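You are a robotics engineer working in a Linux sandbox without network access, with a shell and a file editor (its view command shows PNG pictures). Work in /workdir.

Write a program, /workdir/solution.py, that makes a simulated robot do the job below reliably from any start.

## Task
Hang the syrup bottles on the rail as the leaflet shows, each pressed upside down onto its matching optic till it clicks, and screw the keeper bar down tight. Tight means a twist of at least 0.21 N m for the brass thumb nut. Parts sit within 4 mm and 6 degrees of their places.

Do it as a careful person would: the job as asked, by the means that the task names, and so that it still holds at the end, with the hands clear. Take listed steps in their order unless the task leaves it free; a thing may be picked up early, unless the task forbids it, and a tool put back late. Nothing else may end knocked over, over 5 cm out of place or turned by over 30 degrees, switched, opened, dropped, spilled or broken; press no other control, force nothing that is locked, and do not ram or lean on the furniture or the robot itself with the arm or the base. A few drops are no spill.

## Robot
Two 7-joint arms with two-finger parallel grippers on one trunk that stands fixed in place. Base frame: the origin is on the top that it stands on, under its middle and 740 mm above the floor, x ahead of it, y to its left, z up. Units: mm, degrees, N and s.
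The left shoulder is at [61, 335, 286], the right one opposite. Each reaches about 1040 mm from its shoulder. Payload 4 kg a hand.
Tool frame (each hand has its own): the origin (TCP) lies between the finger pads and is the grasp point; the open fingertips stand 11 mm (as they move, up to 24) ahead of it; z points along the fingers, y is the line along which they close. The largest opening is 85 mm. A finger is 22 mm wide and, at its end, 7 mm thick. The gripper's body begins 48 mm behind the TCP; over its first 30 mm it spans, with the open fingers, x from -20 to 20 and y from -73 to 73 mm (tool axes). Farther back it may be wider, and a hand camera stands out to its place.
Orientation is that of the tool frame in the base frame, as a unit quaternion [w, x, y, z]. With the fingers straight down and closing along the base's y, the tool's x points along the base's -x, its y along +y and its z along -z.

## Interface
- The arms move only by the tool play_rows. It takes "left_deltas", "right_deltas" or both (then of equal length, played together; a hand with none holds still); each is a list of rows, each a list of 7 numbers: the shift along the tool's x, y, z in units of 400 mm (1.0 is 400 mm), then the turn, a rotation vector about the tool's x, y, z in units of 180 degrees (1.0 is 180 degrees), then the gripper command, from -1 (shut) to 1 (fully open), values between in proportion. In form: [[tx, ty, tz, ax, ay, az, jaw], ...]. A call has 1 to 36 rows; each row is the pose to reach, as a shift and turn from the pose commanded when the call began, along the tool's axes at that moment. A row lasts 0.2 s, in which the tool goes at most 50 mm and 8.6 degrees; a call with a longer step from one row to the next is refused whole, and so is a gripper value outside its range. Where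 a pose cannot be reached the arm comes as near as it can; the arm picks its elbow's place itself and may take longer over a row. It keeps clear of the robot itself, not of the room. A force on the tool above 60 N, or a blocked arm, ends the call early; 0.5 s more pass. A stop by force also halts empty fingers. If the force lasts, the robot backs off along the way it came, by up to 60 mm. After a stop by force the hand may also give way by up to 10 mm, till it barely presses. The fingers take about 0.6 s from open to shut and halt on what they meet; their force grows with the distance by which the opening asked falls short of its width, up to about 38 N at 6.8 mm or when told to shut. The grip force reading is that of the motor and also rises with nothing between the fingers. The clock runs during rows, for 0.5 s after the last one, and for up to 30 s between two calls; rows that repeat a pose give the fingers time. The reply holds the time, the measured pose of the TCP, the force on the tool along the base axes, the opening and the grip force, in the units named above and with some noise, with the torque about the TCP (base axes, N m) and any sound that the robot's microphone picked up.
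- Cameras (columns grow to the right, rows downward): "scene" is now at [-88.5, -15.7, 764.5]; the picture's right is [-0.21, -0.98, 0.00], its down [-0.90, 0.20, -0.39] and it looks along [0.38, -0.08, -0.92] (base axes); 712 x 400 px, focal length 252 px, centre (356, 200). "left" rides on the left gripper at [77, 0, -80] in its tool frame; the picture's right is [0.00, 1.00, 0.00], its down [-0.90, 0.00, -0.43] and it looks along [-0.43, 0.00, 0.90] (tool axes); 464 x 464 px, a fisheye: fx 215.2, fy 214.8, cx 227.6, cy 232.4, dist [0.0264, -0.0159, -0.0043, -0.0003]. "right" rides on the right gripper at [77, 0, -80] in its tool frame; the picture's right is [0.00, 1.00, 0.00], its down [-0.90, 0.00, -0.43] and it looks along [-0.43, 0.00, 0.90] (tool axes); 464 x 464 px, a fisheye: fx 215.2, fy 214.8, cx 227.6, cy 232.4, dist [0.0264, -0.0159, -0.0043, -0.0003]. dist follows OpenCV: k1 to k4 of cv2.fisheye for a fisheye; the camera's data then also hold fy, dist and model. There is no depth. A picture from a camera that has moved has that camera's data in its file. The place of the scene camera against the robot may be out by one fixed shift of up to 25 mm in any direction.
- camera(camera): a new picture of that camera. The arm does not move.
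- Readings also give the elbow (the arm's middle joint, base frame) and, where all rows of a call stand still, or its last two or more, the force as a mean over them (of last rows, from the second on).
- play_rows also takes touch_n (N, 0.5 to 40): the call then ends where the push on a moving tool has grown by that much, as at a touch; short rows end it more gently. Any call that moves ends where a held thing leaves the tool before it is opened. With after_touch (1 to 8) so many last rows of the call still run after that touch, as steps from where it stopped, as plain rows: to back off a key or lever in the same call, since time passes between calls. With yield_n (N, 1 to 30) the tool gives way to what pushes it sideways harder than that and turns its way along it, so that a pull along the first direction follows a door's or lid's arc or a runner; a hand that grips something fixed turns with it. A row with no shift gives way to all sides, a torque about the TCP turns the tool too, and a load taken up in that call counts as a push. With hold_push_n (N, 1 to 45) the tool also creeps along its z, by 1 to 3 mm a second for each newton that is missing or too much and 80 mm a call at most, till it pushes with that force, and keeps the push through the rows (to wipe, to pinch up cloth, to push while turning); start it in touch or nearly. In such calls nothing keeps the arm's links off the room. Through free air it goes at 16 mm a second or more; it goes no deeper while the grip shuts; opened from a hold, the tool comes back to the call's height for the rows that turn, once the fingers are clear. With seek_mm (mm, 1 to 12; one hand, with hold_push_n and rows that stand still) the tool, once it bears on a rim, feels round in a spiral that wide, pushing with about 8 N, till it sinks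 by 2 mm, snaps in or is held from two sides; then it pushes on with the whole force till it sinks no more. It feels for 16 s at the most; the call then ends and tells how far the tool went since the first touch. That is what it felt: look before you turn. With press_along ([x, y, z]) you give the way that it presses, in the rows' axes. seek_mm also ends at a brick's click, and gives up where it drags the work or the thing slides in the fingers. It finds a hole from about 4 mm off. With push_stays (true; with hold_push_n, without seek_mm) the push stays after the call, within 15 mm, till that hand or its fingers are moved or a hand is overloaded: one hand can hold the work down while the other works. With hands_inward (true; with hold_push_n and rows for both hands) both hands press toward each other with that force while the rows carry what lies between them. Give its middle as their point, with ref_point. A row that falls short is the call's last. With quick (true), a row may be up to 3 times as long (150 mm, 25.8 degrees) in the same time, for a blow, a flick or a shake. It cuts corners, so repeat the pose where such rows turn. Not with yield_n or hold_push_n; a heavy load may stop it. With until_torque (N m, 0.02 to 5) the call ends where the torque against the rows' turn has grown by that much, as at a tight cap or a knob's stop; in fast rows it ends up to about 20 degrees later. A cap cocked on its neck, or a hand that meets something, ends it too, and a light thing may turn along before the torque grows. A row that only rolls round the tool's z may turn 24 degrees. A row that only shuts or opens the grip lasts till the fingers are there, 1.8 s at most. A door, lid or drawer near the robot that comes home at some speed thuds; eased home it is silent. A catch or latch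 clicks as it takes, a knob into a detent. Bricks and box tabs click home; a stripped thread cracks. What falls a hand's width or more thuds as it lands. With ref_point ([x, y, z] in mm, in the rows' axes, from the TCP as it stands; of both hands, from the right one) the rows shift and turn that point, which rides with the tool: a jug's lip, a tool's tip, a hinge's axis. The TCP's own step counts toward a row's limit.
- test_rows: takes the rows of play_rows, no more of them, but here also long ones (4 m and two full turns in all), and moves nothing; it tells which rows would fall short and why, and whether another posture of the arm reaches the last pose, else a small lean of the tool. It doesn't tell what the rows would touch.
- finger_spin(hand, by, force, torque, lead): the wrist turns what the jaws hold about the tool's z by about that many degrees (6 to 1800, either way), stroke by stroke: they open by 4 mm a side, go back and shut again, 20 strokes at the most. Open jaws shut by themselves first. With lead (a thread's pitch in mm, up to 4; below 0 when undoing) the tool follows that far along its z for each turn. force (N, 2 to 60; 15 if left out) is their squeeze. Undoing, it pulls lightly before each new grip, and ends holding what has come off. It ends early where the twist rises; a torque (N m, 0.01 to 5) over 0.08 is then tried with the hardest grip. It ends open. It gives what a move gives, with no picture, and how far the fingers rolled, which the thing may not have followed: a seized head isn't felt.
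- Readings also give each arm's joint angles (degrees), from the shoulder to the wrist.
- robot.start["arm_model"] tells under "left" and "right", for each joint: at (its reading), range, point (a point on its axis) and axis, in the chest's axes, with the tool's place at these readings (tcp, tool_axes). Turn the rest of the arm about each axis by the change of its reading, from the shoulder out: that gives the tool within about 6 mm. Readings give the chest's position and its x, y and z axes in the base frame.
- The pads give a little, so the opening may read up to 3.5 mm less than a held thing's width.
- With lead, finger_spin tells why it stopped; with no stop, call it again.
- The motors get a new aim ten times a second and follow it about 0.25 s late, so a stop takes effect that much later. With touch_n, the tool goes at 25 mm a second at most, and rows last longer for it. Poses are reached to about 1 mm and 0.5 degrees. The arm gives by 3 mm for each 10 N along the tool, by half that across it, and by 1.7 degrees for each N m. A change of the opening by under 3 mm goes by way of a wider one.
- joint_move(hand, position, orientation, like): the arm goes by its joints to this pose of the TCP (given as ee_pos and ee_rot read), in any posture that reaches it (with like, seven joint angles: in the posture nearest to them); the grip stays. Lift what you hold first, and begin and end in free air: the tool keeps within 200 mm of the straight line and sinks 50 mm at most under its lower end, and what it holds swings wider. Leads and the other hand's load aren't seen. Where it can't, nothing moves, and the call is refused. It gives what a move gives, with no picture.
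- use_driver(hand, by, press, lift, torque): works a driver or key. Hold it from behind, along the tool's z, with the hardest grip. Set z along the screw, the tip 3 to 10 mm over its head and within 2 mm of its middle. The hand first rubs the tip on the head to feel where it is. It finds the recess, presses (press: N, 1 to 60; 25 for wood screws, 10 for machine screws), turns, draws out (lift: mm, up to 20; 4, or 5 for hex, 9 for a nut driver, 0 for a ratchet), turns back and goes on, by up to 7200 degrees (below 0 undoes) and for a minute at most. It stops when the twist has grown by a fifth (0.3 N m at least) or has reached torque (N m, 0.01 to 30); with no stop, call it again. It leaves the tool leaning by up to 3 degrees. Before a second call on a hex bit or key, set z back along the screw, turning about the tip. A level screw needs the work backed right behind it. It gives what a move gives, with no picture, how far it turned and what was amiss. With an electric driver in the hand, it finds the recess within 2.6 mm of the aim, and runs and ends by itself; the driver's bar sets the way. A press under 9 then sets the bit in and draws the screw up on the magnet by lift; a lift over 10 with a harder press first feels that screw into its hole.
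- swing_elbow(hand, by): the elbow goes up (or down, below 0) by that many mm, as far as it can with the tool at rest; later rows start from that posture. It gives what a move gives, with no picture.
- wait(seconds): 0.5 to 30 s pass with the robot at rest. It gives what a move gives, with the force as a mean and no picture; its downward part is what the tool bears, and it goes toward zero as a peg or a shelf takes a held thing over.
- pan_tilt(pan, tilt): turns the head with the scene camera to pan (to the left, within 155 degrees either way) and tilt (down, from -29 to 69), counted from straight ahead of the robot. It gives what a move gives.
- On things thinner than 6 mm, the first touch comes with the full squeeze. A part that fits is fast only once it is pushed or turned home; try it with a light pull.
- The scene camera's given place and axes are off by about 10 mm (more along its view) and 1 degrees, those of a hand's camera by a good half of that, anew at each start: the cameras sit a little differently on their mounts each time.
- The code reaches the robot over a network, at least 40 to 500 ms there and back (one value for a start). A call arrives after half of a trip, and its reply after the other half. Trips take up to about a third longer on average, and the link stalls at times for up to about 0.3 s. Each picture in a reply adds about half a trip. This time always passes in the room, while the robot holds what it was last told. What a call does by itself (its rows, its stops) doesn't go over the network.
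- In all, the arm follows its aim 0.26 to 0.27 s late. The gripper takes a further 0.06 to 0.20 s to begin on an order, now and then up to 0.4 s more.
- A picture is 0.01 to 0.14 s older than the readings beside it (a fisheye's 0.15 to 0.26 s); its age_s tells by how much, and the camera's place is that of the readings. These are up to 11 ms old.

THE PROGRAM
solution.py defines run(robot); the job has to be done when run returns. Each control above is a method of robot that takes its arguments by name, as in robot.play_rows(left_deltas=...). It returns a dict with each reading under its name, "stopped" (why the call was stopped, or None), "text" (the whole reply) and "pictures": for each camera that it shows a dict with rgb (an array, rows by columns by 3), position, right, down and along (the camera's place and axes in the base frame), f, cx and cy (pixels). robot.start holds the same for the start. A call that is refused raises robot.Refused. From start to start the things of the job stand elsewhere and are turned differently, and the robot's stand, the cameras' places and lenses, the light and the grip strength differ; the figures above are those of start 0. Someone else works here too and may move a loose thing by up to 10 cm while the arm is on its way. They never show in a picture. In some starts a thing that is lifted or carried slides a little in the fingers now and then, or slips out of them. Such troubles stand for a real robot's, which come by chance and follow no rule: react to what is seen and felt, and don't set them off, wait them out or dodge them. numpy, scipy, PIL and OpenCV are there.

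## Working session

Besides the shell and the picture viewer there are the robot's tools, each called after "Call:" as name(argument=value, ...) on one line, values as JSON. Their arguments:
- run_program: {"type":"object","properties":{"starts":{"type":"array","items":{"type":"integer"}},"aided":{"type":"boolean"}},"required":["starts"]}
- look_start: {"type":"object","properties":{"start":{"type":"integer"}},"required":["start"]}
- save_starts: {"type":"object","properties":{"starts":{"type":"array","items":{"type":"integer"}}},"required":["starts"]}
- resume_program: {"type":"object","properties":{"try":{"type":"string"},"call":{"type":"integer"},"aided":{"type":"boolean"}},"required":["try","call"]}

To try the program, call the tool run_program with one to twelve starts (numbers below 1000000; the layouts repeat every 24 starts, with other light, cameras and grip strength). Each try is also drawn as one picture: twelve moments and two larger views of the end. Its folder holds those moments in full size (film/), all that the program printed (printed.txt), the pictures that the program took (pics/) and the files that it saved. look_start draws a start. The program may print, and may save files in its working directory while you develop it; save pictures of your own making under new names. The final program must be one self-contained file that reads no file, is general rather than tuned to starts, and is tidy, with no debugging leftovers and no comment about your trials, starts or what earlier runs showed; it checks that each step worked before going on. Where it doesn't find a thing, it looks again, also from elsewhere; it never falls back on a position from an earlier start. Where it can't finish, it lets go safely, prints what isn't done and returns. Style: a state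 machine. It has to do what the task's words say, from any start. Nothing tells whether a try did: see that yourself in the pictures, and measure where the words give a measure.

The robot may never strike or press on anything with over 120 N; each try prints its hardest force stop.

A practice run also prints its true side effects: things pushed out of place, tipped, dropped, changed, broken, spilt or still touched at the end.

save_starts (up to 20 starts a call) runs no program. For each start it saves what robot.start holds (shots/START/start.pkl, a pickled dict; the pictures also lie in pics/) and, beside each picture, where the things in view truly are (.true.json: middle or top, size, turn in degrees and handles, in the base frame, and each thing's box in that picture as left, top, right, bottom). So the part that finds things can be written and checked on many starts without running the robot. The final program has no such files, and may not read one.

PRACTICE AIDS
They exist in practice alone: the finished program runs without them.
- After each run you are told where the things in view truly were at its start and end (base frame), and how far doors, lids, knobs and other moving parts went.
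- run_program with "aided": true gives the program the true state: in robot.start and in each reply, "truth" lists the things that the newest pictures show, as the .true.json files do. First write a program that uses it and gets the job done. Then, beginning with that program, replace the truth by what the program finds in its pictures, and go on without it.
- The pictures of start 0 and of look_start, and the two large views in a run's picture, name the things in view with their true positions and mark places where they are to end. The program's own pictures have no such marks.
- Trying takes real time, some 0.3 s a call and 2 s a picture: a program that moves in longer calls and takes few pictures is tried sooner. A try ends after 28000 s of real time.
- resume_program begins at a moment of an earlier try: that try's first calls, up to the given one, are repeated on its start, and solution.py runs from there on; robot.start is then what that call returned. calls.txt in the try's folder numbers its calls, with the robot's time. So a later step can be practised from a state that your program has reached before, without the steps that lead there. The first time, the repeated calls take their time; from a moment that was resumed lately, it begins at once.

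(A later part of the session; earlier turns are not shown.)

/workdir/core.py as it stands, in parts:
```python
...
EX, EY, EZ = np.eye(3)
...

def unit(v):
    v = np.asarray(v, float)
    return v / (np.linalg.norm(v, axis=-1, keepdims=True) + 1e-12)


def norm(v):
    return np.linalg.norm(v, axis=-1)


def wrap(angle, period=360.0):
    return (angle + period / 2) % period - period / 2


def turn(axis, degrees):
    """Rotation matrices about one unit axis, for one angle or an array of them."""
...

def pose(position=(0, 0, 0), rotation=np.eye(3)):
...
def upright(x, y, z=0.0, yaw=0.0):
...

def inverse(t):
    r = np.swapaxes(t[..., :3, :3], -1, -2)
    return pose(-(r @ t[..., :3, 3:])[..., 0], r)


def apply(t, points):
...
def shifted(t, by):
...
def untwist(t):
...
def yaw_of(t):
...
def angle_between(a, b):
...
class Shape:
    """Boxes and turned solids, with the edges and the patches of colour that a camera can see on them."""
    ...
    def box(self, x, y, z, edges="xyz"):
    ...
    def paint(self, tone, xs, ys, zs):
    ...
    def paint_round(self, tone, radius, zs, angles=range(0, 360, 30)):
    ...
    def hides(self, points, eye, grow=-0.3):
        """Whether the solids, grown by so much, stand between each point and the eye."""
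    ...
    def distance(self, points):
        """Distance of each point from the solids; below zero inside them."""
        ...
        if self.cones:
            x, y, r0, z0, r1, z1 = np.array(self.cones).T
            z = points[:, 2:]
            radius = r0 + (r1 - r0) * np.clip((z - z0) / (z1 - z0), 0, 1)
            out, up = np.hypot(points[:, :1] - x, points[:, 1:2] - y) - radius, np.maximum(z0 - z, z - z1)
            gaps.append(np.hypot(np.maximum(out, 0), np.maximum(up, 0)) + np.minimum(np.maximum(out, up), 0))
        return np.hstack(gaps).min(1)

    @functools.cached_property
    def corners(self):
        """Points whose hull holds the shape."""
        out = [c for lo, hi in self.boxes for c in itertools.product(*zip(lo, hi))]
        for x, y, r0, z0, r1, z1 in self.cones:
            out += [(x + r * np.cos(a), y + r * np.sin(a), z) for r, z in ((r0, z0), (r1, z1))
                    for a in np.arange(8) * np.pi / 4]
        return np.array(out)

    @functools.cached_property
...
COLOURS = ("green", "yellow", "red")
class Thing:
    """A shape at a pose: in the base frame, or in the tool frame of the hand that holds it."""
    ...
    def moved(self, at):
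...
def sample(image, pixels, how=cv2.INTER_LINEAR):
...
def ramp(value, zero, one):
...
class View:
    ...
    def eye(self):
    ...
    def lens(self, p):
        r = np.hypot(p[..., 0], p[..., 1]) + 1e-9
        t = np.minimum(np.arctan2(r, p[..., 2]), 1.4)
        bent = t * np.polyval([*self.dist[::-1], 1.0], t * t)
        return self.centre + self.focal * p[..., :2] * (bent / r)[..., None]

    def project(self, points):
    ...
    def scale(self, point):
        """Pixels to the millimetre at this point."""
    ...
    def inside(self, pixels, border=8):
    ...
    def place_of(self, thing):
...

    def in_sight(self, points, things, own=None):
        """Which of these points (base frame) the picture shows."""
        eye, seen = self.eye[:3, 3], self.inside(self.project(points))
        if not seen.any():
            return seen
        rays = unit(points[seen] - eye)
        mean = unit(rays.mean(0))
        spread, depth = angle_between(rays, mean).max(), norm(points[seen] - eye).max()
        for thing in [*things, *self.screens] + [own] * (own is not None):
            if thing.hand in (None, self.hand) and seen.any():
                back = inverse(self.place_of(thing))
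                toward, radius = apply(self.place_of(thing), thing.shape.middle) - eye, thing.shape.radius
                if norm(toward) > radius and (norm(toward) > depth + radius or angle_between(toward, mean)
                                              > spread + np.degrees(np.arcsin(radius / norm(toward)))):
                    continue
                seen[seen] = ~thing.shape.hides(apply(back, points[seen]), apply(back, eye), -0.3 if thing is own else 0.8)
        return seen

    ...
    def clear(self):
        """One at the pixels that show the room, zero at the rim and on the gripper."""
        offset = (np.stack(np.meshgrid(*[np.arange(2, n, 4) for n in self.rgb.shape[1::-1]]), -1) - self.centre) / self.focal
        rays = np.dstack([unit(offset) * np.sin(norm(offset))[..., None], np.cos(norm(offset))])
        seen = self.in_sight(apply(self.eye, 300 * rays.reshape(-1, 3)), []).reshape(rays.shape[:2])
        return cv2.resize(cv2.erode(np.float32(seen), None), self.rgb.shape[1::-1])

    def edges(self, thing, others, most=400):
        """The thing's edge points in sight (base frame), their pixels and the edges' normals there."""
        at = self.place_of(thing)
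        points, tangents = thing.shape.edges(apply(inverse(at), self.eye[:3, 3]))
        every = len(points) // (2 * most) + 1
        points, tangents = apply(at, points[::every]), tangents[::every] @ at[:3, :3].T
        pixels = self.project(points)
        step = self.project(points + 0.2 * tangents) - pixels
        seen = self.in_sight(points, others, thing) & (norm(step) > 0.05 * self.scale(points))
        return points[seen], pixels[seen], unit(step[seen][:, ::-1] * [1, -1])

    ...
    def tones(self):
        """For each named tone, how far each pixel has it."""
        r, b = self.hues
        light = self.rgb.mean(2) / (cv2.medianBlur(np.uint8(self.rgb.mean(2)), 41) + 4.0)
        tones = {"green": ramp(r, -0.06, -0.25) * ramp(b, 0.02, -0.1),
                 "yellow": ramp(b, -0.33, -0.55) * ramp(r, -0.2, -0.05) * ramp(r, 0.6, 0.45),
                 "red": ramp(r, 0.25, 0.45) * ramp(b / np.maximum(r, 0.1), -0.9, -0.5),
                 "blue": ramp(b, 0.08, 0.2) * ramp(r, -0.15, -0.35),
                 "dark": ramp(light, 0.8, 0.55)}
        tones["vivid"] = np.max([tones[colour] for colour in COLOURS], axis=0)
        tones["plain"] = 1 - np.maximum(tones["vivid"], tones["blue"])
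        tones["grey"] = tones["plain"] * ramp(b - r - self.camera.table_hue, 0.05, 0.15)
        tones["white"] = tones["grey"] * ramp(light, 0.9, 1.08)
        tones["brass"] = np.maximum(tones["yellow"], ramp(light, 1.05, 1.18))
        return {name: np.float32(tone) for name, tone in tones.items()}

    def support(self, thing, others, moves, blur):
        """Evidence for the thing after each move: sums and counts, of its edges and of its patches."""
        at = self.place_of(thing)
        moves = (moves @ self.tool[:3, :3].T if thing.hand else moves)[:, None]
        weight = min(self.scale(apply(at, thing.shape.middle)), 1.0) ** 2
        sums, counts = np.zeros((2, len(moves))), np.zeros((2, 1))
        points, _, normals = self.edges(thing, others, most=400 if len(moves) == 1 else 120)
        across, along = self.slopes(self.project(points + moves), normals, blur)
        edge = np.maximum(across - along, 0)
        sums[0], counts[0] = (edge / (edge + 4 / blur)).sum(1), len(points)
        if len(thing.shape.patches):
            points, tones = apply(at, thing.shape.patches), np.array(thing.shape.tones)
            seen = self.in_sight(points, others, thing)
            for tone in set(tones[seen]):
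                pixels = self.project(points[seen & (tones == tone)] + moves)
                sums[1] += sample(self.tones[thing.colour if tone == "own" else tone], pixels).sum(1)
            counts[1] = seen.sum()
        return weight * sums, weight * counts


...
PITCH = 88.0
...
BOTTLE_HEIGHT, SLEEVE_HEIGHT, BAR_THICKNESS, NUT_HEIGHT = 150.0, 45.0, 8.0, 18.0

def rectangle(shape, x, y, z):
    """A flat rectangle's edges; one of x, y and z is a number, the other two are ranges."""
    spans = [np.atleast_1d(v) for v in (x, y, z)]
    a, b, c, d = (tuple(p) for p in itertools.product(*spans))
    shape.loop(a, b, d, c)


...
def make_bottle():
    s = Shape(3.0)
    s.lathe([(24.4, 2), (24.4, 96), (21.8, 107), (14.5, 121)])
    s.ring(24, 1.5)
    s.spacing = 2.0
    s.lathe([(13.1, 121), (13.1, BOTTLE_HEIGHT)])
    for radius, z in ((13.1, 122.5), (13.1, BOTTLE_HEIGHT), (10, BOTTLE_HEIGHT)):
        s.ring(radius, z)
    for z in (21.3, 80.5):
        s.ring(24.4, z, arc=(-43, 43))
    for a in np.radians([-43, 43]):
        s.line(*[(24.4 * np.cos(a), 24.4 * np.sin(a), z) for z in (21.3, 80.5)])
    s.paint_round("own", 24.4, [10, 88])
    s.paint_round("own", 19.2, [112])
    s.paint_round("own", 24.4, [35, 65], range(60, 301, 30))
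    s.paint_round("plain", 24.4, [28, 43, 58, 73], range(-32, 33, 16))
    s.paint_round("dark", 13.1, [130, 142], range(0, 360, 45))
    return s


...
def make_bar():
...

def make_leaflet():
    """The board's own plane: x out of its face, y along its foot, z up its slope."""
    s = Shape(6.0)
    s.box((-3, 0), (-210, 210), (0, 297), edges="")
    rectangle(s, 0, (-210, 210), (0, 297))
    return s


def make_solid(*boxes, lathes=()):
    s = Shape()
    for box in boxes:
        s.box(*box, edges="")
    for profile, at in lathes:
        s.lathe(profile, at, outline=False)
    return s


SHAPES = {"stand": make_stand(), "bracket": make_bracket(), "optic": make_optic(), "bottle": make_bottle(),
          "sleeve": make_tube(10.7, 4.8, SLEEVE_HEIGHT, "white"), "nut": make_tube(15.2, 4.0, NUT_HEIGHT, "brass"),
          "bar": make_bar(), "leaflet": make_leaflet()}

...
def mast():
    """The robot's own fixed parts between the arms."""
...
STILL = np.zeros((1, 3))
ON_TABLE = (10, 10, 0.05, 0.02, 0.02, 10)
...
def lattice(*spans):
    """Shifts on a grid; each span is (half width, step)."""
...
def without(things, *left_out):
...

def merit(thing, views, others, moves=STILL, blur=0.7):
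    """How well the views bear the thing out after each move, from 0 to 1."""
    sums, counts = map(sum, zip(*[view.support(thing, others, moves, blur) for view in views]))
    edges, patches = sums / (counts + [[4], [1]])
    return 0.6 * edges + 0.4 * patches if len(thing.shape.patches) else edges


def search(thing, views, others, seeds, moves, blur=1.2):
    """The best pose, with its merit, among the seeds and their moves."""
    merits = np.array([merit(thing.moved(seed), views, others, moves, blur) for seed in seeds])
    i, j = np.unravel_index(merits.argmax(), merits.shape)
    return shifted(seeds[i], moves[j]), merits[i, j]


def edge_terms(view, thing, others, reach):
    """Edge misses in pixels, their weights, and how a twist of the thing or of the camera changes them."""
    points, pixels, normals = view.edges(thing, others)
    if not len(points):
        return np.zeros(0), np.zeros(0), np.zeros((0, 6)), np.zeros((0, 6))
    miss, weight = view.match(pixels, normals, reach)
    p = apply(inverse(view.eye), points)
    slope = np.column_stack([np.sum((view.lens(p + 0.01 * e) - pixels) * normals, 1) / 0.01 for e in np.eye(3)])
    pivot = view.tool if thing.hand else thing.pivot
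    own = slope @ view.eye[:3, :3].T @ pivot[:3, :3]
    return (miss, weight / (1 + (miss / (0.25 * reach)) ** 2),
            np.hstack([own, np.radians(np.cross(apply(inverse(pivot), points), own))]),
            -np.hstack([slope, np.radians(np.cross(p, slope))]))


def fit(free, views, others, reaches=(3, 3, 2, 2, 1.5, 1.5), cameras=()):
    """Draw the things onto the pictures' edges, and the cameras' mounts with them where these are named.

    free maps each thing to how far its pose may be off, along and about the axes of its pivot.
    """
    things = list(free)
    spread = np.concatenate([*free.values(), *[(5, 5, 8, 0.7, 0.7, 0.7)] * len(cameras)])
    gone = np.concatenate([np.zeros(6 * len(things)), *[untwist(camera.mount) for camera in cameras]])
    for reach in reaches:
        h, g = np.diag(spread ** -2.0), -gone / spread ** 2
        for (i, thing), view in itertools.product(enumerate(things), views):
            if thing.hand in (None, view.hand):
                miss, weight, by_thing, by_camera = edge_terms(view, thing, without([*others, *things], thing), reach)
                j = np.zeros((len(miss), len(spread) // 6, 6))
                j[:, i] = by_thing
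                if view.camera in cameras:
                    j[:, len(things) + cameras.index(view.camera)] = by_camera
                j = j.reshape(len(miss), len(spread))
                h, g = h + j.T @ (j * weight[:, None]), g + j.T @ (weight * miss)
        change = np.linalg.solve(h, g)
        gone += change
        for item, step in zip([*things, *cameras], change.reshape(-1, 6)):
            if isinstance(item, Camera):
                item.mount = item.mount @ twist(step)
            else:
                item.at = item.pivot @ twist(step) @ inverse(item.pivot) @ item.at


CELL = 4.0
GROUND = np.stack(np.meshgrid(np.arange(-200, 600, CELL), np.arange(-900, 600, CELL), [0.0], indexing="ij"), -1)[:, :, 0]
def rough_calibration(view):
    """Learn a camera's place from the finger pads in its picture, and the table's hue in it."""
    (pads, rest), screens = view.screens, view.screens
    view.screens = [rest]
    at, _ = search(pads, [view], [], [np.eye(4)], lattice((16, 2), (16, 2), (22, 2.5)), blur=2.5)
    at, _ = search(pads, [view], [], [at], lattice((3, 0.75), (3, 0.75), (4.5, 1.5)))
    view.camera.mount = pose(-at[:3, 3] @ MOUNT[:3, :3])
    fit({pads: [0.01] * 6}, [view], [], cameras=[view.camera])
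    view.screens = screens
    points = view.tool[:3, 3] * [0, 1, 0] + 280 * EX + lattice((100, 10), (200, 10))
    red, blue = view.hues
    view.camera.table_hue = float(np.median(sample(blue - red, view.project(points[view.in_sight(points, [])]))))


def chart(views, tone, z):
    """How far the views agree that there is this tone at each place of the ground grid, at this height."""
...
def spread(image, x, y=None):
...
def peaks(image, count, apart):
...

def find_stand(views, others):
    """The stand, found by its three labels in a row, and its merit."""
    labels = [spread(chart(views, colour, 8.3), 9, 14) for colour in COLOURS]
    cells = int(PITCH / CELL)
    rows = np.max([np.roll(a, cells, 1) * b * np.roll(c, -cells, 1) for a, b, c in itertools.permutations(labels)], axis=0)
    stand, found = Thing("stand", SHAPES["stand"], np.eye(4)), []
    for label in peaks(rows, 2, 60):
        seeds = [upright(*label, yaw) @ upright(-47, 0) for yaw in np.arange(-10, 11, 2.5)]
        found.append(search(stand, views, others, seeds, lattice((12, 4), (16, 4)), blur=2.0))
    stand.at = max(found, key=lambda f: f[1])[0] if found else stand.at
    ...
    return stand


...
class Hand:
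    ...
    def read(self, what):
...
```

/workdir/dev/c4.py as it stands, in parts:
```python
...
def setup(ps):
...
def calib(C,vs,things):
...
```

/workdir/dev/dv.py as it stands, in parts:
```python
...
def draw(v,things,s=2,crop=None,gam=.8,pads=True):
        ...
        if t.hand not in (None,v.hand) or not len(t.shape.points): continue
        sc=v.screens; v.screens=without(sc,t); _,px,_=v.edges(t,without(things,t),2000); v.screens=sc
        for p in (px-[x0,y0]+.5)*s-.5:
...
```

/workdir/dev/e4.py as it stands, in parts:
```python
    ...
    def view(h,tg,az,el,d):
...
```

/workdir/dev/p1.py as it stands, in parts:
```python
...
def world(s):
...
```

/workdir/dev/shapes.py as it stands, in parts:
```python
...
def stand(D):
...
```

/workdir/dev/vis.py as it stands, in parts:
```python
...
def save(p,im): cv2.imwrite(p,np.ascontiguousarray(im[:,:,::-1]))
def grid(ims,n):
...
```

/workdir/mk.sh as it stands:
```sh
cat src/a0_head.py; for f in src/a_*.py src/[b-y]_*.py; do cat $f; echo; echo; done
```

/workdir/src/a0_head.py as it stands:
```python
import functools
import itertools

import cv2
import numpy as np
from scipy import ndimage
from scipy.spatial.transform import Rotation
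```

View /workdir/v/a.png

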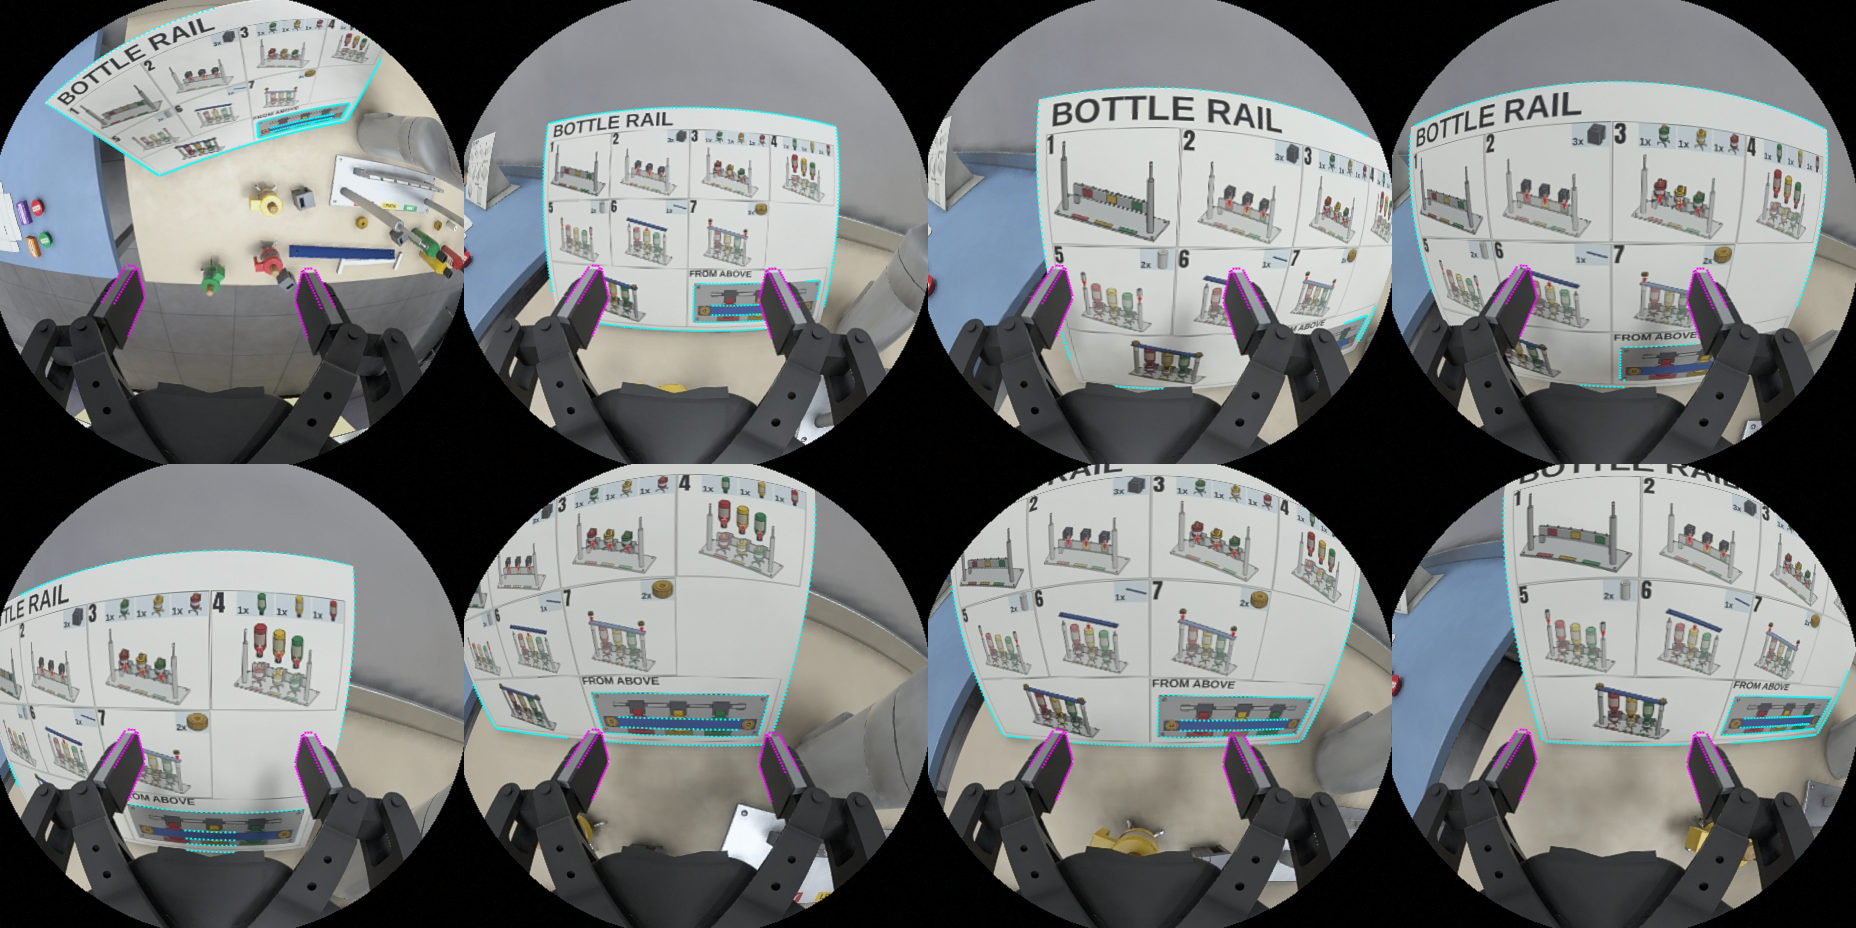

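```bash
cd /workdir; export OMP_NUM_THREADS=1; python - <<'EOF'
s=open('src/d_parts.py').read()
a=s.index('def make_leaflet'); b=s.index('def make_solid')
s=s[:a]+'''def make_rest():
    s = Shape(3.0)
    for y in (-110, 110):
        s.box((-30, 30), (y - 6, y + 6), (0, 12))
        s.paint("white", [-24, -12, 0, 12, 24], [y], [12])
    s.box((-8, 8), (-104, 104), (0, 3), edges="y")
    return s


def make_leaflet():
    """The board's own plane: x out of its face, y along its foot, z up its slope."""
    s = Shape(6.0)
    s.box((-30, 0), (-210, 210), (0, 300), edges="")
    rectangle(s, 0, (-210, 210), (0, 300))
    rectangle(s, 0, (8.6, 193.2), (15, 74))
    rectangle(s, 0, (30, 170), (26.2, 41.5))
    s.paint("grey", [0], [-190, -30, 120, 190], [8, 120, 170])
    s.paint("vivid", [0], [56, 101, 146], [20, 48])
    return s


'''+s[b:]
s=s.replace('"bar": make_bar(), "leaflet"','"bar": make_bar(), "rest": make_rest(), "leaflet"')
open('src/d_parts.py','w').write(s)
s=open('src/c_view.py').read()
s=s.replace('''np.maximum(tones["yellow"], ramp(light, 1.05, 1.18))''','''np.maximum(tones["yellow"], 0.7 * ramp(light, 1.05, 1.18))''')
open('src/c_view.py','w').write(s)
s=open('src/i_find.py').read()
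a=s.index('def find_stand')
s=s[:a]+'''def best_of(thing, views, others, trials, freedom=ON_TABLE, blur=1.5):
    """Search each trial (seeds, moves), fit the most promising ones, and return the best thing with its merit."""
    found = sorted((search(thing, views, others, *trial, blur) for trial in trials), key=lambda f: -f[1])
    best = (None, 0.0)
    for at, rough in found[:3]:
        if rough > found[0][1] - 0.08:
            candidate = thing.moved(at)
            fit({candidate: freedom}, views, others)
            best = max(best, (candidate, float(merit(candidate, views, others)[0])), key=lambda f: f[1])
    return best


def find_stand(views, others):
    """The stand, by its three labels in a row."""
    labels = [spread(chart(views, colour, 8.3), 9, 14) for colour in COLOURS]
    cells = int(PITCH / CELL)
    rows = np.max([np.roll(a, cells, 1) * b * np.roll(c, -cells, 1) for a, b, c in itertools.permutations(labels)], axis=0)
    trials = [([upright(*label, yaw) @ upright(-47, 0) for yaw in range(-10, 11, 2)], lattice((9, 3), (15, 3)))
              for label in peaks(rows, 2, 60)]
    return best_of(Thing("stand", SHAPES["stand"], np.eye(4)), views, others, trials, blur=2.0)


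def read_labels(stand, views):
    """Where each colour belongs along the rail."""
    def strength(colour, y):
        points = apply(stand.at, (47, y, 8.3) + lattice((6, 2), (28, 2)))
        return sum(sample(view.tones[colour], view.project(points[view.in_sight(points, [], stand)])).sum() for view in views)

    strengths = {(colour, y): strength(colour, y) for colour in COLOURS for y in (-PITCH, 0, PITCH)}
    return dict(max((list(zip(COLOURS, ys)) for ys in itertools.permutations((-PITCH, 0, PITCH))),
                    key=lambda order: sum(strengths[place] for place in order)))


def find_leaflet(views, others):
    """The leaflet's board, by the red and the green bottle in its view from above."""
    red, green = (spread(chart(views, colour, 36), 16) for colour in ("red", "green"))
    pairs = np.roll(red, 11, 1) * np.roll(green, -11, 1) * (clearance(others, GROUND + 30 * EZ) > 30)
    lean = pose((17, -101, 6.8), turn(EY, -30))
    trials = [([upright(*panel, yaw) @ lean for yaw in range(-24, 41, 4)], lattice((24, 6), (24, 6)))
              for panel in peaks(pairs, 3, 50)]
    return best_of(Thing("leaflet", SHAPES["leaflet"], np.eye(4)), views, others, trials, blur=2.0)


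def clearance(things, points):
    flat = points.reshape(-1, 3)
    return np.min([t.shape.distance(apply(inverse(t.at), flat)) for t in things], axis=0).reshape(points.shape[:-1])


def on_table(stand, points, margin=0.0):
    x, y, _ = np.moveaxis(apply(inverse(stand.at), points), -1, 0)
    return (x > TABLE_BACK + margin) & (x < TABLE_FRONT - margin) & (np.abs(y) < TABLE_SIDE - margin)


# For each kind: the tone that gives it away, that tone's height and radius, and the step in which its turn is tried.
SIGNS = {"bottle": ("own", 100, 20, 20), "optic": ("own", 77, 19, 20), "bracket": ("grey", 38, 16, 15),
         "sleeve": ("white", 45, 9, 360), "nut": ("yellow", 15, 13, 360)}


def find_part(part, views, others, allowed):
    """A part that stands on the table, anywhere on the allowed cells of the ground grid."""
    tone, z, radius, step = SIGNS[part.kind]
    image = chart(views, part.colour if tone == "own" else tone, z)
    image = (spread(image, 0.6 * radius) - spread(image, 1.8 * radius)) * allowed
    places = [p for p in peaks(image, 14, 1.5 * radius) if clearance(others, p + z * EZ) > 0.6 * radius][:3]
    trials = []
    for place in places:
        at, _ = search(part, views, others, [upright(*place)], lattice((12, 3), (12, 3)), 2.0)
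        trials.append(([at @ upright(0, 0, 0, yaw) for yaw in range(0, 360, step)], lattice((4, 2), (4, 2))))
    return best_of(part, views, others, trials)


def find_bar(bar, views, others, allowed):
    """The bar, flat or tipped off its rest."""
    blobs, count = ndimage.label((chart(views, "blue", 16) * allowed) > 0.3)
    if not count:
        return None, 0.0
    points = GROUND[blobs == np.bincount(blobs.ravel())[1:].argmax() + 1]
    along = np.linalg.svd(points - points.mean(0), full_matrices=False)[2][0]
    reach = points @ along
    middle = points.mean(0) + along * ((reach.max() + reach.min()) / 2 - reach.mean())
    level = upright(*middle[:2], 0, wrap(np.degrees(np.arctan2(along[1], along[0])) - 90, 180))
    trials = [([level @ pose(z * EZ, turn(EY, tilt)) @ upright(0, 0, -BAR_THICKNESS / 2)], lattice((6, 2), (12, 3)))
              for z, tilt in ((16, 0), (4, 0), (11, 30), (11, -30))]
    return best_of(bar, views, others, trials, (5, 5, 2, 0.5, 8, 3))
'''
open('src/i_find.py','w').write(s)
s=open('src/d_parts.py').read()
s=s.replace('''

def rectangle''','''TABLE_BACK, TABLE_FRONT, TABLE_SIDE = -390.0, 295.0, 650.0


def rectangle''',1).replace("18.0\nTABLE","18.0\nTABLE")
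open('src/d_parts.py','w').write(s)
EOF
sh mk.sh > core.py; grep -n TABLE_BACK -B2 src/d_parts.py
cat > dev/c6.py <<'EOF'
from dev.c4 import *
from dev.p1 import world
import sys
def bases(): return [Thing('robot',make_solid(lathes=[([(48,0),(48,330)],(61,y)) for y in (335,-335)]),np.eye(4))]
def find_all(ps,s,verbose=True):
    t0=time.time(); C,vs=setup(ps); fixed=mast()+bases()
    st,m=find_stand(vs,fixed); calib(C,vs,[st]); fixed.append(st); out=[f'{s} stand {st.at[:2,3].round(1)} {m:.2f} {list(read_labels(st,vs).values())}']
    L,m=find_leaflet(vs,fixed); out.append(f'leaf {untwist(L.at)[[0,1]].round()} {yaw_of(L.at):.0f} {m:.2f}' if L else 'no leaf')
    if L and m>.3: fixed.append(L)
    allowed=on_table(st,GROUND); W=world(s%24); parts=[]
    for kind,col in [('bottle',c) for c in COLOURS]+[('optic',c) for c in COLOURS]+[('bar',None)]+[('bracket',None)]*4+[('nut',None)]*3+[('sleeve',None)]*3:
        p=Thing(kind,SHAPES[kind],np.eye(4),col)
        p,m=(find_bar if kind=='bar' else find_part)(p,vs,fixed+parts,allowed)
        extra=sum(q.kind==kind for q in parts)=={'bracket':3,'nut':2,'sleeve':2}.get(kind,9)
        if p is None: out.append(f'{kind[:3]} none'); continue
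        if extra: out.append(f'({m:.2f})'); continue
        w=min([w for w in W if w.kind==kind and (col is None or w.colour==col)],key=lambda w:norm(w.middle-p.middle))
        e=norm((w.middle-p.middle if kind=='bar' else w.at[:3,3]-p.at[:3,3])[:2]); a=wrap(yaw_of(p.at)-yaw_of(w.at))
        out.append(f'{kind[:3]} {m:.2f} {e:.1f}'+('' if kind in('nut','sleeve') else f'/{a:.0f}')+('!!!' if e>4 or (abs(a)>12 and kind not in('nut','sleeve')) else '')); parts.append(p)
    if verbose: print(' '.join(out),f'{time.time()-t0:.0f}s',flush=True)
    return C,vs,fixed,parts
if __name__=='__main__':
  for a in sys.argv[1:]:
    if '_' in a: ps=sorted(glob.glob(f'runs/{a}/pics/*t.png'))[:8]; s=int(a.split('start')[1])
    else: ps=sorted(glob.glob(f'shots/{a}/pics/*t.png')); s=int(a)
    find_all(ps,s)
EOF
python -m dev.c6 009_start24 009_start33 & python -m dev.c6 009_start39 009_start44; wait
```

```text
6-TONGUE_X, TONGUE_END, HOOK_UNDERSIDE, COLLAR_TOP, CORK_TOP = -34.4, 43.8, 67.6, 80.4, 103.0
7-BOTTLE_HEIGHT, SLEEVE_HEIGHT, BAR_THICKNESS, NUT_HEIGHT = 150.0, 45.0, 8.0, 18.0
8:TABLE_BACK, TABLE_FRONT, TABLE_SIDE = -390.0, 295.0, 650.0
39 stand [ 180. -240.] 0.73 [88.0, 0, -88.0] leaf [  -5. -624.] 3 0.72 bot 0.63 1.2/-38!!! bot 0.65 0.6/-175!!! bot 0.68 0.8/151!!! opt 0.69 1.1/-1 opt 0.62 1.3/0 opt 0.74 1.6/1 bar 0.78 0.2/-0 bra 0.70 0.6/1 bra 0.68 0.3/0 bra 0.66 0.4/-1 (0.39) nut 0.79 0.9 nut 0.66 0.3 (0.09) sle 0.72 0.7 sle 0.72 0.8 (0.43) 34s
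24 stand [129. -90.] 0.72 [88.0, 0, -88.0] leaf [ -33. -460.] 1 0.64 bot 0.63 0.4/18!!! bot 0.66 0.3/-38!!! bot 0.72 0.3/-2 opt 0.63 0.9/0 opt 0.66 0.9/0 opt 0.45 18.3/-158!!! bar 0.77 0.4/0 bra 0.67 0.6/-1 bra 0.65 0.8/1 bra 0.60 0.9/0 (0.49) nut 0.77 0.2 nut 0.76 0.6 (0.15) sle 0.76 1.0 sle 0.75 0.4 (0.45) 42s
44 stand [ 179. -241.] 0.58 [88.0, 0, -88.0] leaf [  94. -617.] 9 0.70 bot 0.60 1.5/169!!! bot 0.66 0.8/38!!! bot 0.69 2.1/147!!! opt 0.67 1.5/-0 opt 0.72 1.2/-0 opt 0.72 0.7/-0 bar 0.71 1.3/-0 bra 0.67 1.4/-2 bra 0.66 0.7/1 bra 0.64 0.8/-0 (0.48) nut 0.78 0.5 nut 0.72 1.2 nut none sle 0.64 1.4 sle 0.62 2.4 (0.43) 39s
33 stand [ 180. -239.] 0.73 [88.0, 0, -88.0] leaf [ 110. -607.] 19 0.76 bot 0.65 1.0/124!!! bot 0.71 1.4/38!!! bot 0.72 1.0/-39!!! opt 0.67 2.3/-1 opt 0.70 0.5/-0 opt 0.72 1.8/-0 bar 0.70 0.9/0 bra 0.69 0.5/-1 bra 0.69 0.8/0 bra 0.65 0.1/-0 (0.52) nut 0.73 0.3 nut 0.64 0.7 (0.24) sle 0.72 1.3 sle 0.70 0.7 (0.44) 36s
```

```bash
cd /workdir; export OMP_NUM_THREADS=1 OPENBLAS_NUM_THREADS=1; python - <<'EOF' 2>&1 | cut -c1-150 | head -50
import cProfile,pstats
from dev.c6 import *
cProfile.run("R=find_all(sorted(glob.glob('runs/009_start24/pics/*t.png')),24)",'/tmp/p')
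pstats.Stats('/tmp/p').sort_stats('cumtime').print_stats(32)
C,vs,f,parts=R
V.save('v/a.png',V.grid([draw(v,parts+f[-2:],2,(0,0,464,300)) for v in (vs[2],vs[3],vs[4],vs[6])],2))
EOF
```

```text
24 stand [129. -90.] 0.72 [88.0, 0, -88.0] leaf [ -33. -460.] 1 0.64 bot 0.63 0.4/18!!! bot 0.66 0.3/-38!!! bot 0.72 0.3/-2 opt 0.63 0.9/0 opt 0.66 0.
Mon Dec 21 17:23:54 2026    /tmp/p

         15366443 function calls (15366370 primitive calls) in 40.837 seconds

   Ordered by: cumulative time
   List reduced from 435 to 32 due to restriction <32>

   ncalls  tottime  percall  cumtime  percall filename:lineno(function)
        1    0.000    0.000   40.837   40.837 {built-in method builtins.exec}
        1    0.000    0.000   40.837   40.837 <string>:1(<module>)
        1    0.002    0.002   40.835   40.835 /workdir/dev/c6.py:5(find_all)
       16    0.006    0.000   34.449    2.153 /workdir/core.py:1049(find_part)
       19    0.001    0.000   34.305    1.806 /workdir/core.py:991(best_of)
      751    0.053    0.000   30.944    0.041 /workdir/core.py:896(merit)
     5980    0.774    0.000   30.890    0.005 /workdir/core.py:375(support)
      107    0.005    0.000   29.813    0.279 /workdir/core.py:903(search)
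     6975    0.006    0.000   27.376    0.004 {built-in method builtins.sorted}
       74    0.000    0.000   27.370    0.370 /workdir/core.py:993(<genexpr>)
    13426    2.060    0.000   25.688    0.002 /workdir/core.py:290(in_sight)
     7368    0.362    0.000   19.041    0.003 /workdir/core.py:316(edges)
    51766    6.141    0.000    9.594    0.000 /workdir/core.py:151(hides)
       29    0.048    0.002    6.720    0.232 /workdir/core.py:925(fit)
     1388    0.097    0.000    6.598    0.005 /workdir/core.py:910(edge_terms)
    41452    0.114    0.000    5.541    0.000 /workdir/core.py:276(project)
  1064788    5.166    0.000    5.166    0.000 {method 'reduce' of 'numpy.ufunc' objects}
   366082    0.468    0.000    4.576    0.000 /workdir/core.py:18(norm)
    93612    0.691    0.000    4.190    0.000 /workdir/core.py:78(angle_between)
     8220    1.316    0.000    3.758    0.000 /workdir/core.py:327(slopes)
    44812    2.538    0.000    3.667    0.000 /workdir/core.py:270(lens)
   175099    1.049    0.000    3.494    0.000 /workdir/core.py:44(inverse)
   299194    2.498    0.000    3.288    0.000 /workdir/core.py:49(apply)
        1    0.001    0.001    2.751    2.751 /workdir/core.py:1003(find_stand)
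   218170    0.856    0.000    2.444    0.000 /workdir/core.py:13(unit)
       22    0.103    0.005    2.293    0.104 /workdir/core.py:971(chart)
   177469    0.815    0.000    2.066    0.000 /workdir/core.py:33(pose)
    23926    0.246    0.000    1.826    0.000 /workdir/core.py:240(sample)
     1120    0.191    0.000    1.576    0.001 /workdir/core.py:337(match)
     1152    0.013    0.000    1.442    0.001 {built-in method builtins.sum}
```

View /workdir/v/a.png

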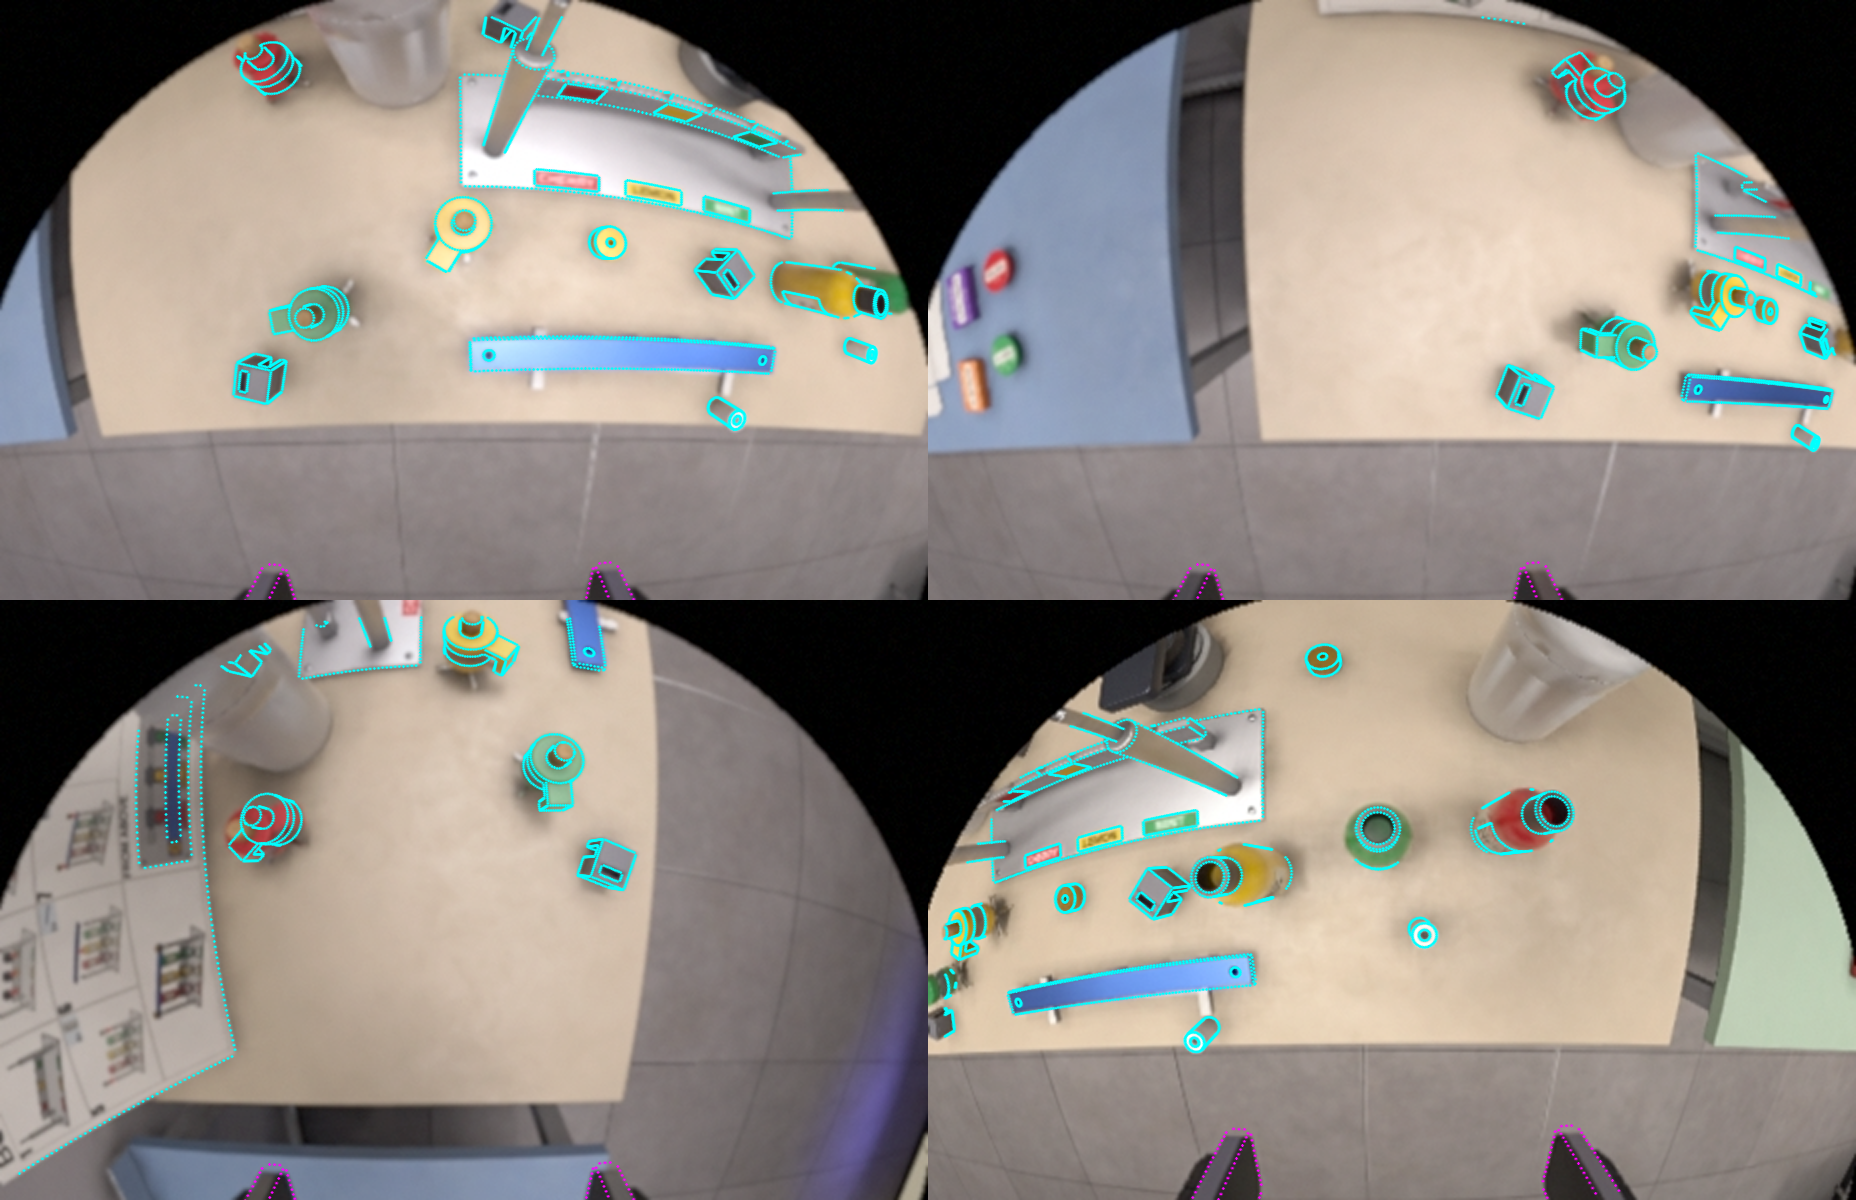

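```bash
cd /workdir; export OMP_NUM_THREADS=1 OPENBLAS_NUM_THREADS=1; python - <<'EOF'
s=open('src/a_math.py').read()
s=s.replace('''def unit(v):
    v = np.asarray(v, float)
    return v / (np.linalg.norm(v, axis=-1, keepdims=True) + 1e-12)


def norm(v):
    return np.linalg.norm(v, axis=-1)
''','''def norm(v):
    return np.sqrt(np.einsum("...i,...i", v, v))


def unit(v):
    v = np.asarray(v, float)
    return v / (norm(v)[..., None] + 1e-12)
''')
s=s.replace('''def inverse(t):
    r = np.swapaxes(t[..., :3, :3], -1, -2)
    return pose(-(r @ t[..., :3, 3:])[..., 0], r)
''','''def inverse(t):
    return np.linalg.inv(t)
''')
open('src/a_math.py','w').write(s)
s=open('src/c_view.py').read()
a=s.index('    def in_sight('); b=s.index('    @functools.cached_property\n    def clear')
s=s[:a]+'''    def blockers(self, thing, others, slack=5.0):
        """The things that may stand between the camera and this thing, were it to move by slack."""
        things = [thing] + [t for t in [*others, *self.screens] if t is not thing and t.hand in (None, self.hand)]
        toward = np.array([apply(self.place_of(t), t.shape.middle) for t in things]) - self.eye[:3, 3]
        radii, depth = np.array([t.shape.radius + slack * (t is thing) for t in things]), norm(toward)
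        cones = np.where(depth > radii, np.degrees(np.arcsin(np.minimum(radii / depth, 1))), 180)
        near = (depth - radii < depth[0] + radii[0]) & (angle_between(toward, toward[0]) < cones + cones[0])
        return [t for t, close in zip(things[1:], near[1:]) if close]

    def in_sight(self, points, blockers, own=None):
        """Which of these points (base frame) the picture shows."""
        eye, seen = self.eye[:3, 3], self.inside(self.project(points))
        for thing in [own] * (own is not None) + blockers:
            if seen.any():
                back = inverse(self.place_of(thing))
                seen[seen] = ~thing.shape.hides(apply(back, points[seen]), apply(back, eye), -0.3 if thing is own else 0.8)
        return seen

'''+s[b:]
s=s.replace("rays.reshape(-1, 3)), [])","rays.reshape(-1, 3)), self.screens)")
s=s.replace("def edges(self, thing, others, most=400)","def edges(self, thing, blockers, most=400)").replace("self.in_sight(points, others, thing)","self.in_sight(points, blockers, thing)")
s=s.replace("def support(self, thing, others,","def support(self, thing, blockers,").replace("self.edges(thing, others, most","self.edges(thing, blockers, most")
s=s.replace('''        bent = t * np.polyval([*self.dist[::-1], 1.0], t * t)
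''','''        s, k = t * t, self.dist
        bent = t * (1 + s * (k[0] + s * (k[1] + s * (k[2] + s * k[3]))))
''')
open('src/c_view.py','w').write(s)
s=open('src/h_fit.py').read()
a=s.index('def merit('); b=s.index('def edge_terms')
s=s[:a]+'''def search(thing, views, others, seeds, moves, blur=1.2):
    """The best pose among the seeds and their moves, and how well the views bear it out, from 0 to 1."""
    slack = norm(moves).max() + max(norm(apply(seed, thing.shape.middle) - apply(seeds[0], thing.shape.middle)) for seed in seeds)
    blockers = [view.blockers(thing.moved(seeds[0]), without(others, thing), slack) for view in views]
    merits = []
    for seed in seeds:
        sums, counts = map(sum, zip(*[view.support(thing.moved(seed), near, moves, blur) for view, near in zip(views, blockers)]))
        edges, patches = sums / (counts + [[4], [1]])
        merits.append(0.6 * edges + 0.4 * patches if thing.shape.patches else edges)
    i, j = np.unravel_index(np.argmax(merits), (len(seeds), len(moves)))
    return shifted(seeds[i], moves[j]), float(merits[i][j])


def merit(thing, views, others):
    return search(thing, views, others, [thing.at], STILL, 0.7)[1]


def nearest_views(point, views, others, count=4):
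    """The views that show this point best."""
    marker = Thing("point", SHAPES["nut"], pose(point))
    points = point + lattice((12, 12), (12, 12))
    worth = [(view.in_sight(points, view.blockers(marker, others)).mean() + 0.01) * view.scale(point) for view in views]
    return [views[i] for i in np.argsort(worth)[::-1][:count]]


'''+s[b:]
s=s.replace("view.edges(thing, others)","view.edges(thing, view.blockers(thing, others))").replace("without([*others, *things], thing)","[*without(others, *things), *things]")
open('src/h_fit.py','w').write(s)
s=open('src/i_find.py').read()
s=s.replace("float(merit(candidate, views, others)[0])","merit(candidate, views, others)").replace("view.in_sight(points, [])","view.in_sight(points, screens)").replace("view.in_sight(points, [], stand)","view.in_sight(points, view.screens, stand)")
s=s.replace("        if rough > found[0][1] - 0.08:","        if rough > found[0][1] - 0.05:")
a=s.index('    trials = []\n    for place'); b=s.index('def find_bar')
s=s[:a]+'''    best = (None, 0.0)
    for place in places:
        near = nearest_views(place + z * EZ, views, others)
        turns = [upright(*place, yaw) for yaw in range(0, 360, 3 * step)]
        at, _ = search(part, near, others, turns, lattice((15, 3), (15, 3)), 2.0)
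        turns = [at @ upright(0, 0, 0, yaw) for yaw in range(0, 360, step)]
        best = max(best, best_of(part, near, others, [(turns, lattice((4, 2), (4, 2)))]), key=lambda f: f[1])
        if best[1] > SURE:
            break
    return best


def label_turn(bottle, views, others):
    """How far a bottle must be turned about its axis for its label to lie as seen, and how clearly that shows."""
    angles = np.arange(0, 360, 4)
    normals = turn(EZ, angles) @ EX
    own = (24.5 * normals[:, None] + np.arange(26, 78, 5)[:, None] * EZ).reshape(-1, 3)
    total, weight = np.zeros(len(angles)), np.zeros(len(angles))
    for view in views:
        at = view.place_of(bottle)
        points = apply(at, own)
        facing = np.sum(unit(view.eye[:3, 3] - points) * np.repeat(normals @ at[:3, :3].T, len(own) // len(angles), 0), 1)
        w = ramp(facing, 0.35, 0.7) * view.scale(points) * view.in_sight(points, view.blockers(bottle, others))
        rgb = sample(view.rgb, view.project(points)) + 8
        pale = ramp(rgb.min(1) / rgb.max(1), 0.45, 0.62)
        total += (w * (2 * pale - 1)).reshape(len(angles), -1).mean(1)
        weight += w.reshape(len(angles), -1).mean(1)
    paleness = total / (weight + 0.1)
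    fits = (np.abs(wrap(angles[:, None] - angles)) <= 43) @ paleness
    rival = fits[np.abs(wrap(angles - angles[fits.argmax()])) > 18].max()
    return float(wrap(angles[fits.argmax()])), float(min(fits.max() / 4, fits.max() - rival) / 4)


'''+s[b:]
s=s.replace('"bottle": ("own", 100, 20, 20)','"bottle": ("own", 100, 20, 360)').replace('CELL = 4.0','SURE, LIKELY = 0.6, 0.53\nCELL = 4.0')
open('src/i_find.py','w').write(s)
s=open('src/d_parts.py').read()
s=s.replace('''    s.paint_round("own", 24.4, [35, 65], range(60, 301, 30))
    s.paint_round("plain", 24.4, [28, 43, 58, 73], range(-32, 33, 16))
''','')
open('src/d_parts.py','w').write(s)
s=open('dev/dv.py').read()
s=s.replace("sc=v.screens; v.screens=without(sc,t); _,px,_=v.edges(t,without(things,t),2000); v.screens=sc","_,px,_=v.edges(t,v.blockers(t,things),2000)")
open('dev/dv.py','w').write(s)
s=open('dev/c6.py').read()
s=s.replace("        w=min([w","        if kind=='bottle': a,c=label_turn(p,vs,fixed+parts); p.at=p.at@upright(0,0,0,a); out.append(f'[{c:.2f}]')\n        w=min([w")
open('dev/c6.py','w').write(s)
EOF
sh mk.sh > core.py; python -m dev.c6 009_start24 009_start33 & python -m dev.c6 009_start39 009_start44; wait
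```

```text
24 stand [129. -90.] 0.72 [88.0, 0, -88.0] leaf [ -33. -460.] 1 0.64 [0.18] bot 0.60 0.5/-73!!! [0.28] bot 0.64 0.4/-39!!! [0.59] bot 0.69 0.2/-33!!! opt 0.63 1.1/0 opt 0.62 1.0/0 opt 0.72 1.0/-0 bar 0.77 0.4/0 bra 0.68 0.6/-1 bra 0.64 0.7/-0 bra 0.60 0.7/-0 (0.50) nut 0.76 0.2 nut 0.74 0.5 (0.17) sle 0.75 0.2 sle 0.78 0.9 (0.48) 14s
39 stand [ 180. -240.] 0.73 [88.0, 0, -88.0] leaf [  -5. -624.] 3 0.72 [0.23] bot 0.56 1.1/-90!!! [0.73] bot 0.64 0.7/-40!!! [0.32] bot 0.67 0.8/-41!!! opt 0.71 1.0/-1 opt 0.60 1.1/0 opt 0.74 1.6/1 bar 0.78 0.2/-0 bra 0.67 0.4/0 bra 0.66 0.5/-0 bra 0.71 0.6/0 (0.38) nut 0.78 0.8 nut 0.60 0.4 (0.12) sle 0.73 0.9 sle 0.74 0.9 (0.41) 16s
33 stand [ 180. -239.] 0.73 [88.0, 0, -88.0] leaf [ 110. -607.] 19 0.76 [0.16] bot 0.62 0.8/-121!!! [0.21] bot 0.70 1.2/37!!! [0.73] bot 0.73 1.0/-43!!! opt 0.67 2.3/-1 opt 0.69 0.6/-0 opt 0.72 2.1/-0 bar 0.70 0.9/0 bra 0.70 0.3/-1 bra 0.68 0.8/0 bra 0.65 0.4/-0 (0.49) nut 0.71 0.6 nut 0.62 0.7 (0.24) sle 0.74 1.4 sle 0.70 0.8 (0.44) 12s
44 stand [ 179. -241.] 0.58 [88.0, 0, -88.0] leaf [  94. -617.] 9 0.70 [0.15] bot 0.57 1.9/-101!!! [0.56] bot 0.63 1.1/40!!! [0.42] bot 0.67 2.8/-44!!! opt 0.67 1.7/-0 opt 0.73 1.1/0 opt 0.73 0.8/-0 bar 0.71 1.3/-0 bra 0.68 0.9/1 bra 0.65 1.4/-1 bra 0.65 0.6/0 (0.50) nut 0.77 0.5 nut 0.70 1.0 nut none sle 0.65 1.4 sle 0.62 2.7 (0.42) 14s
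```

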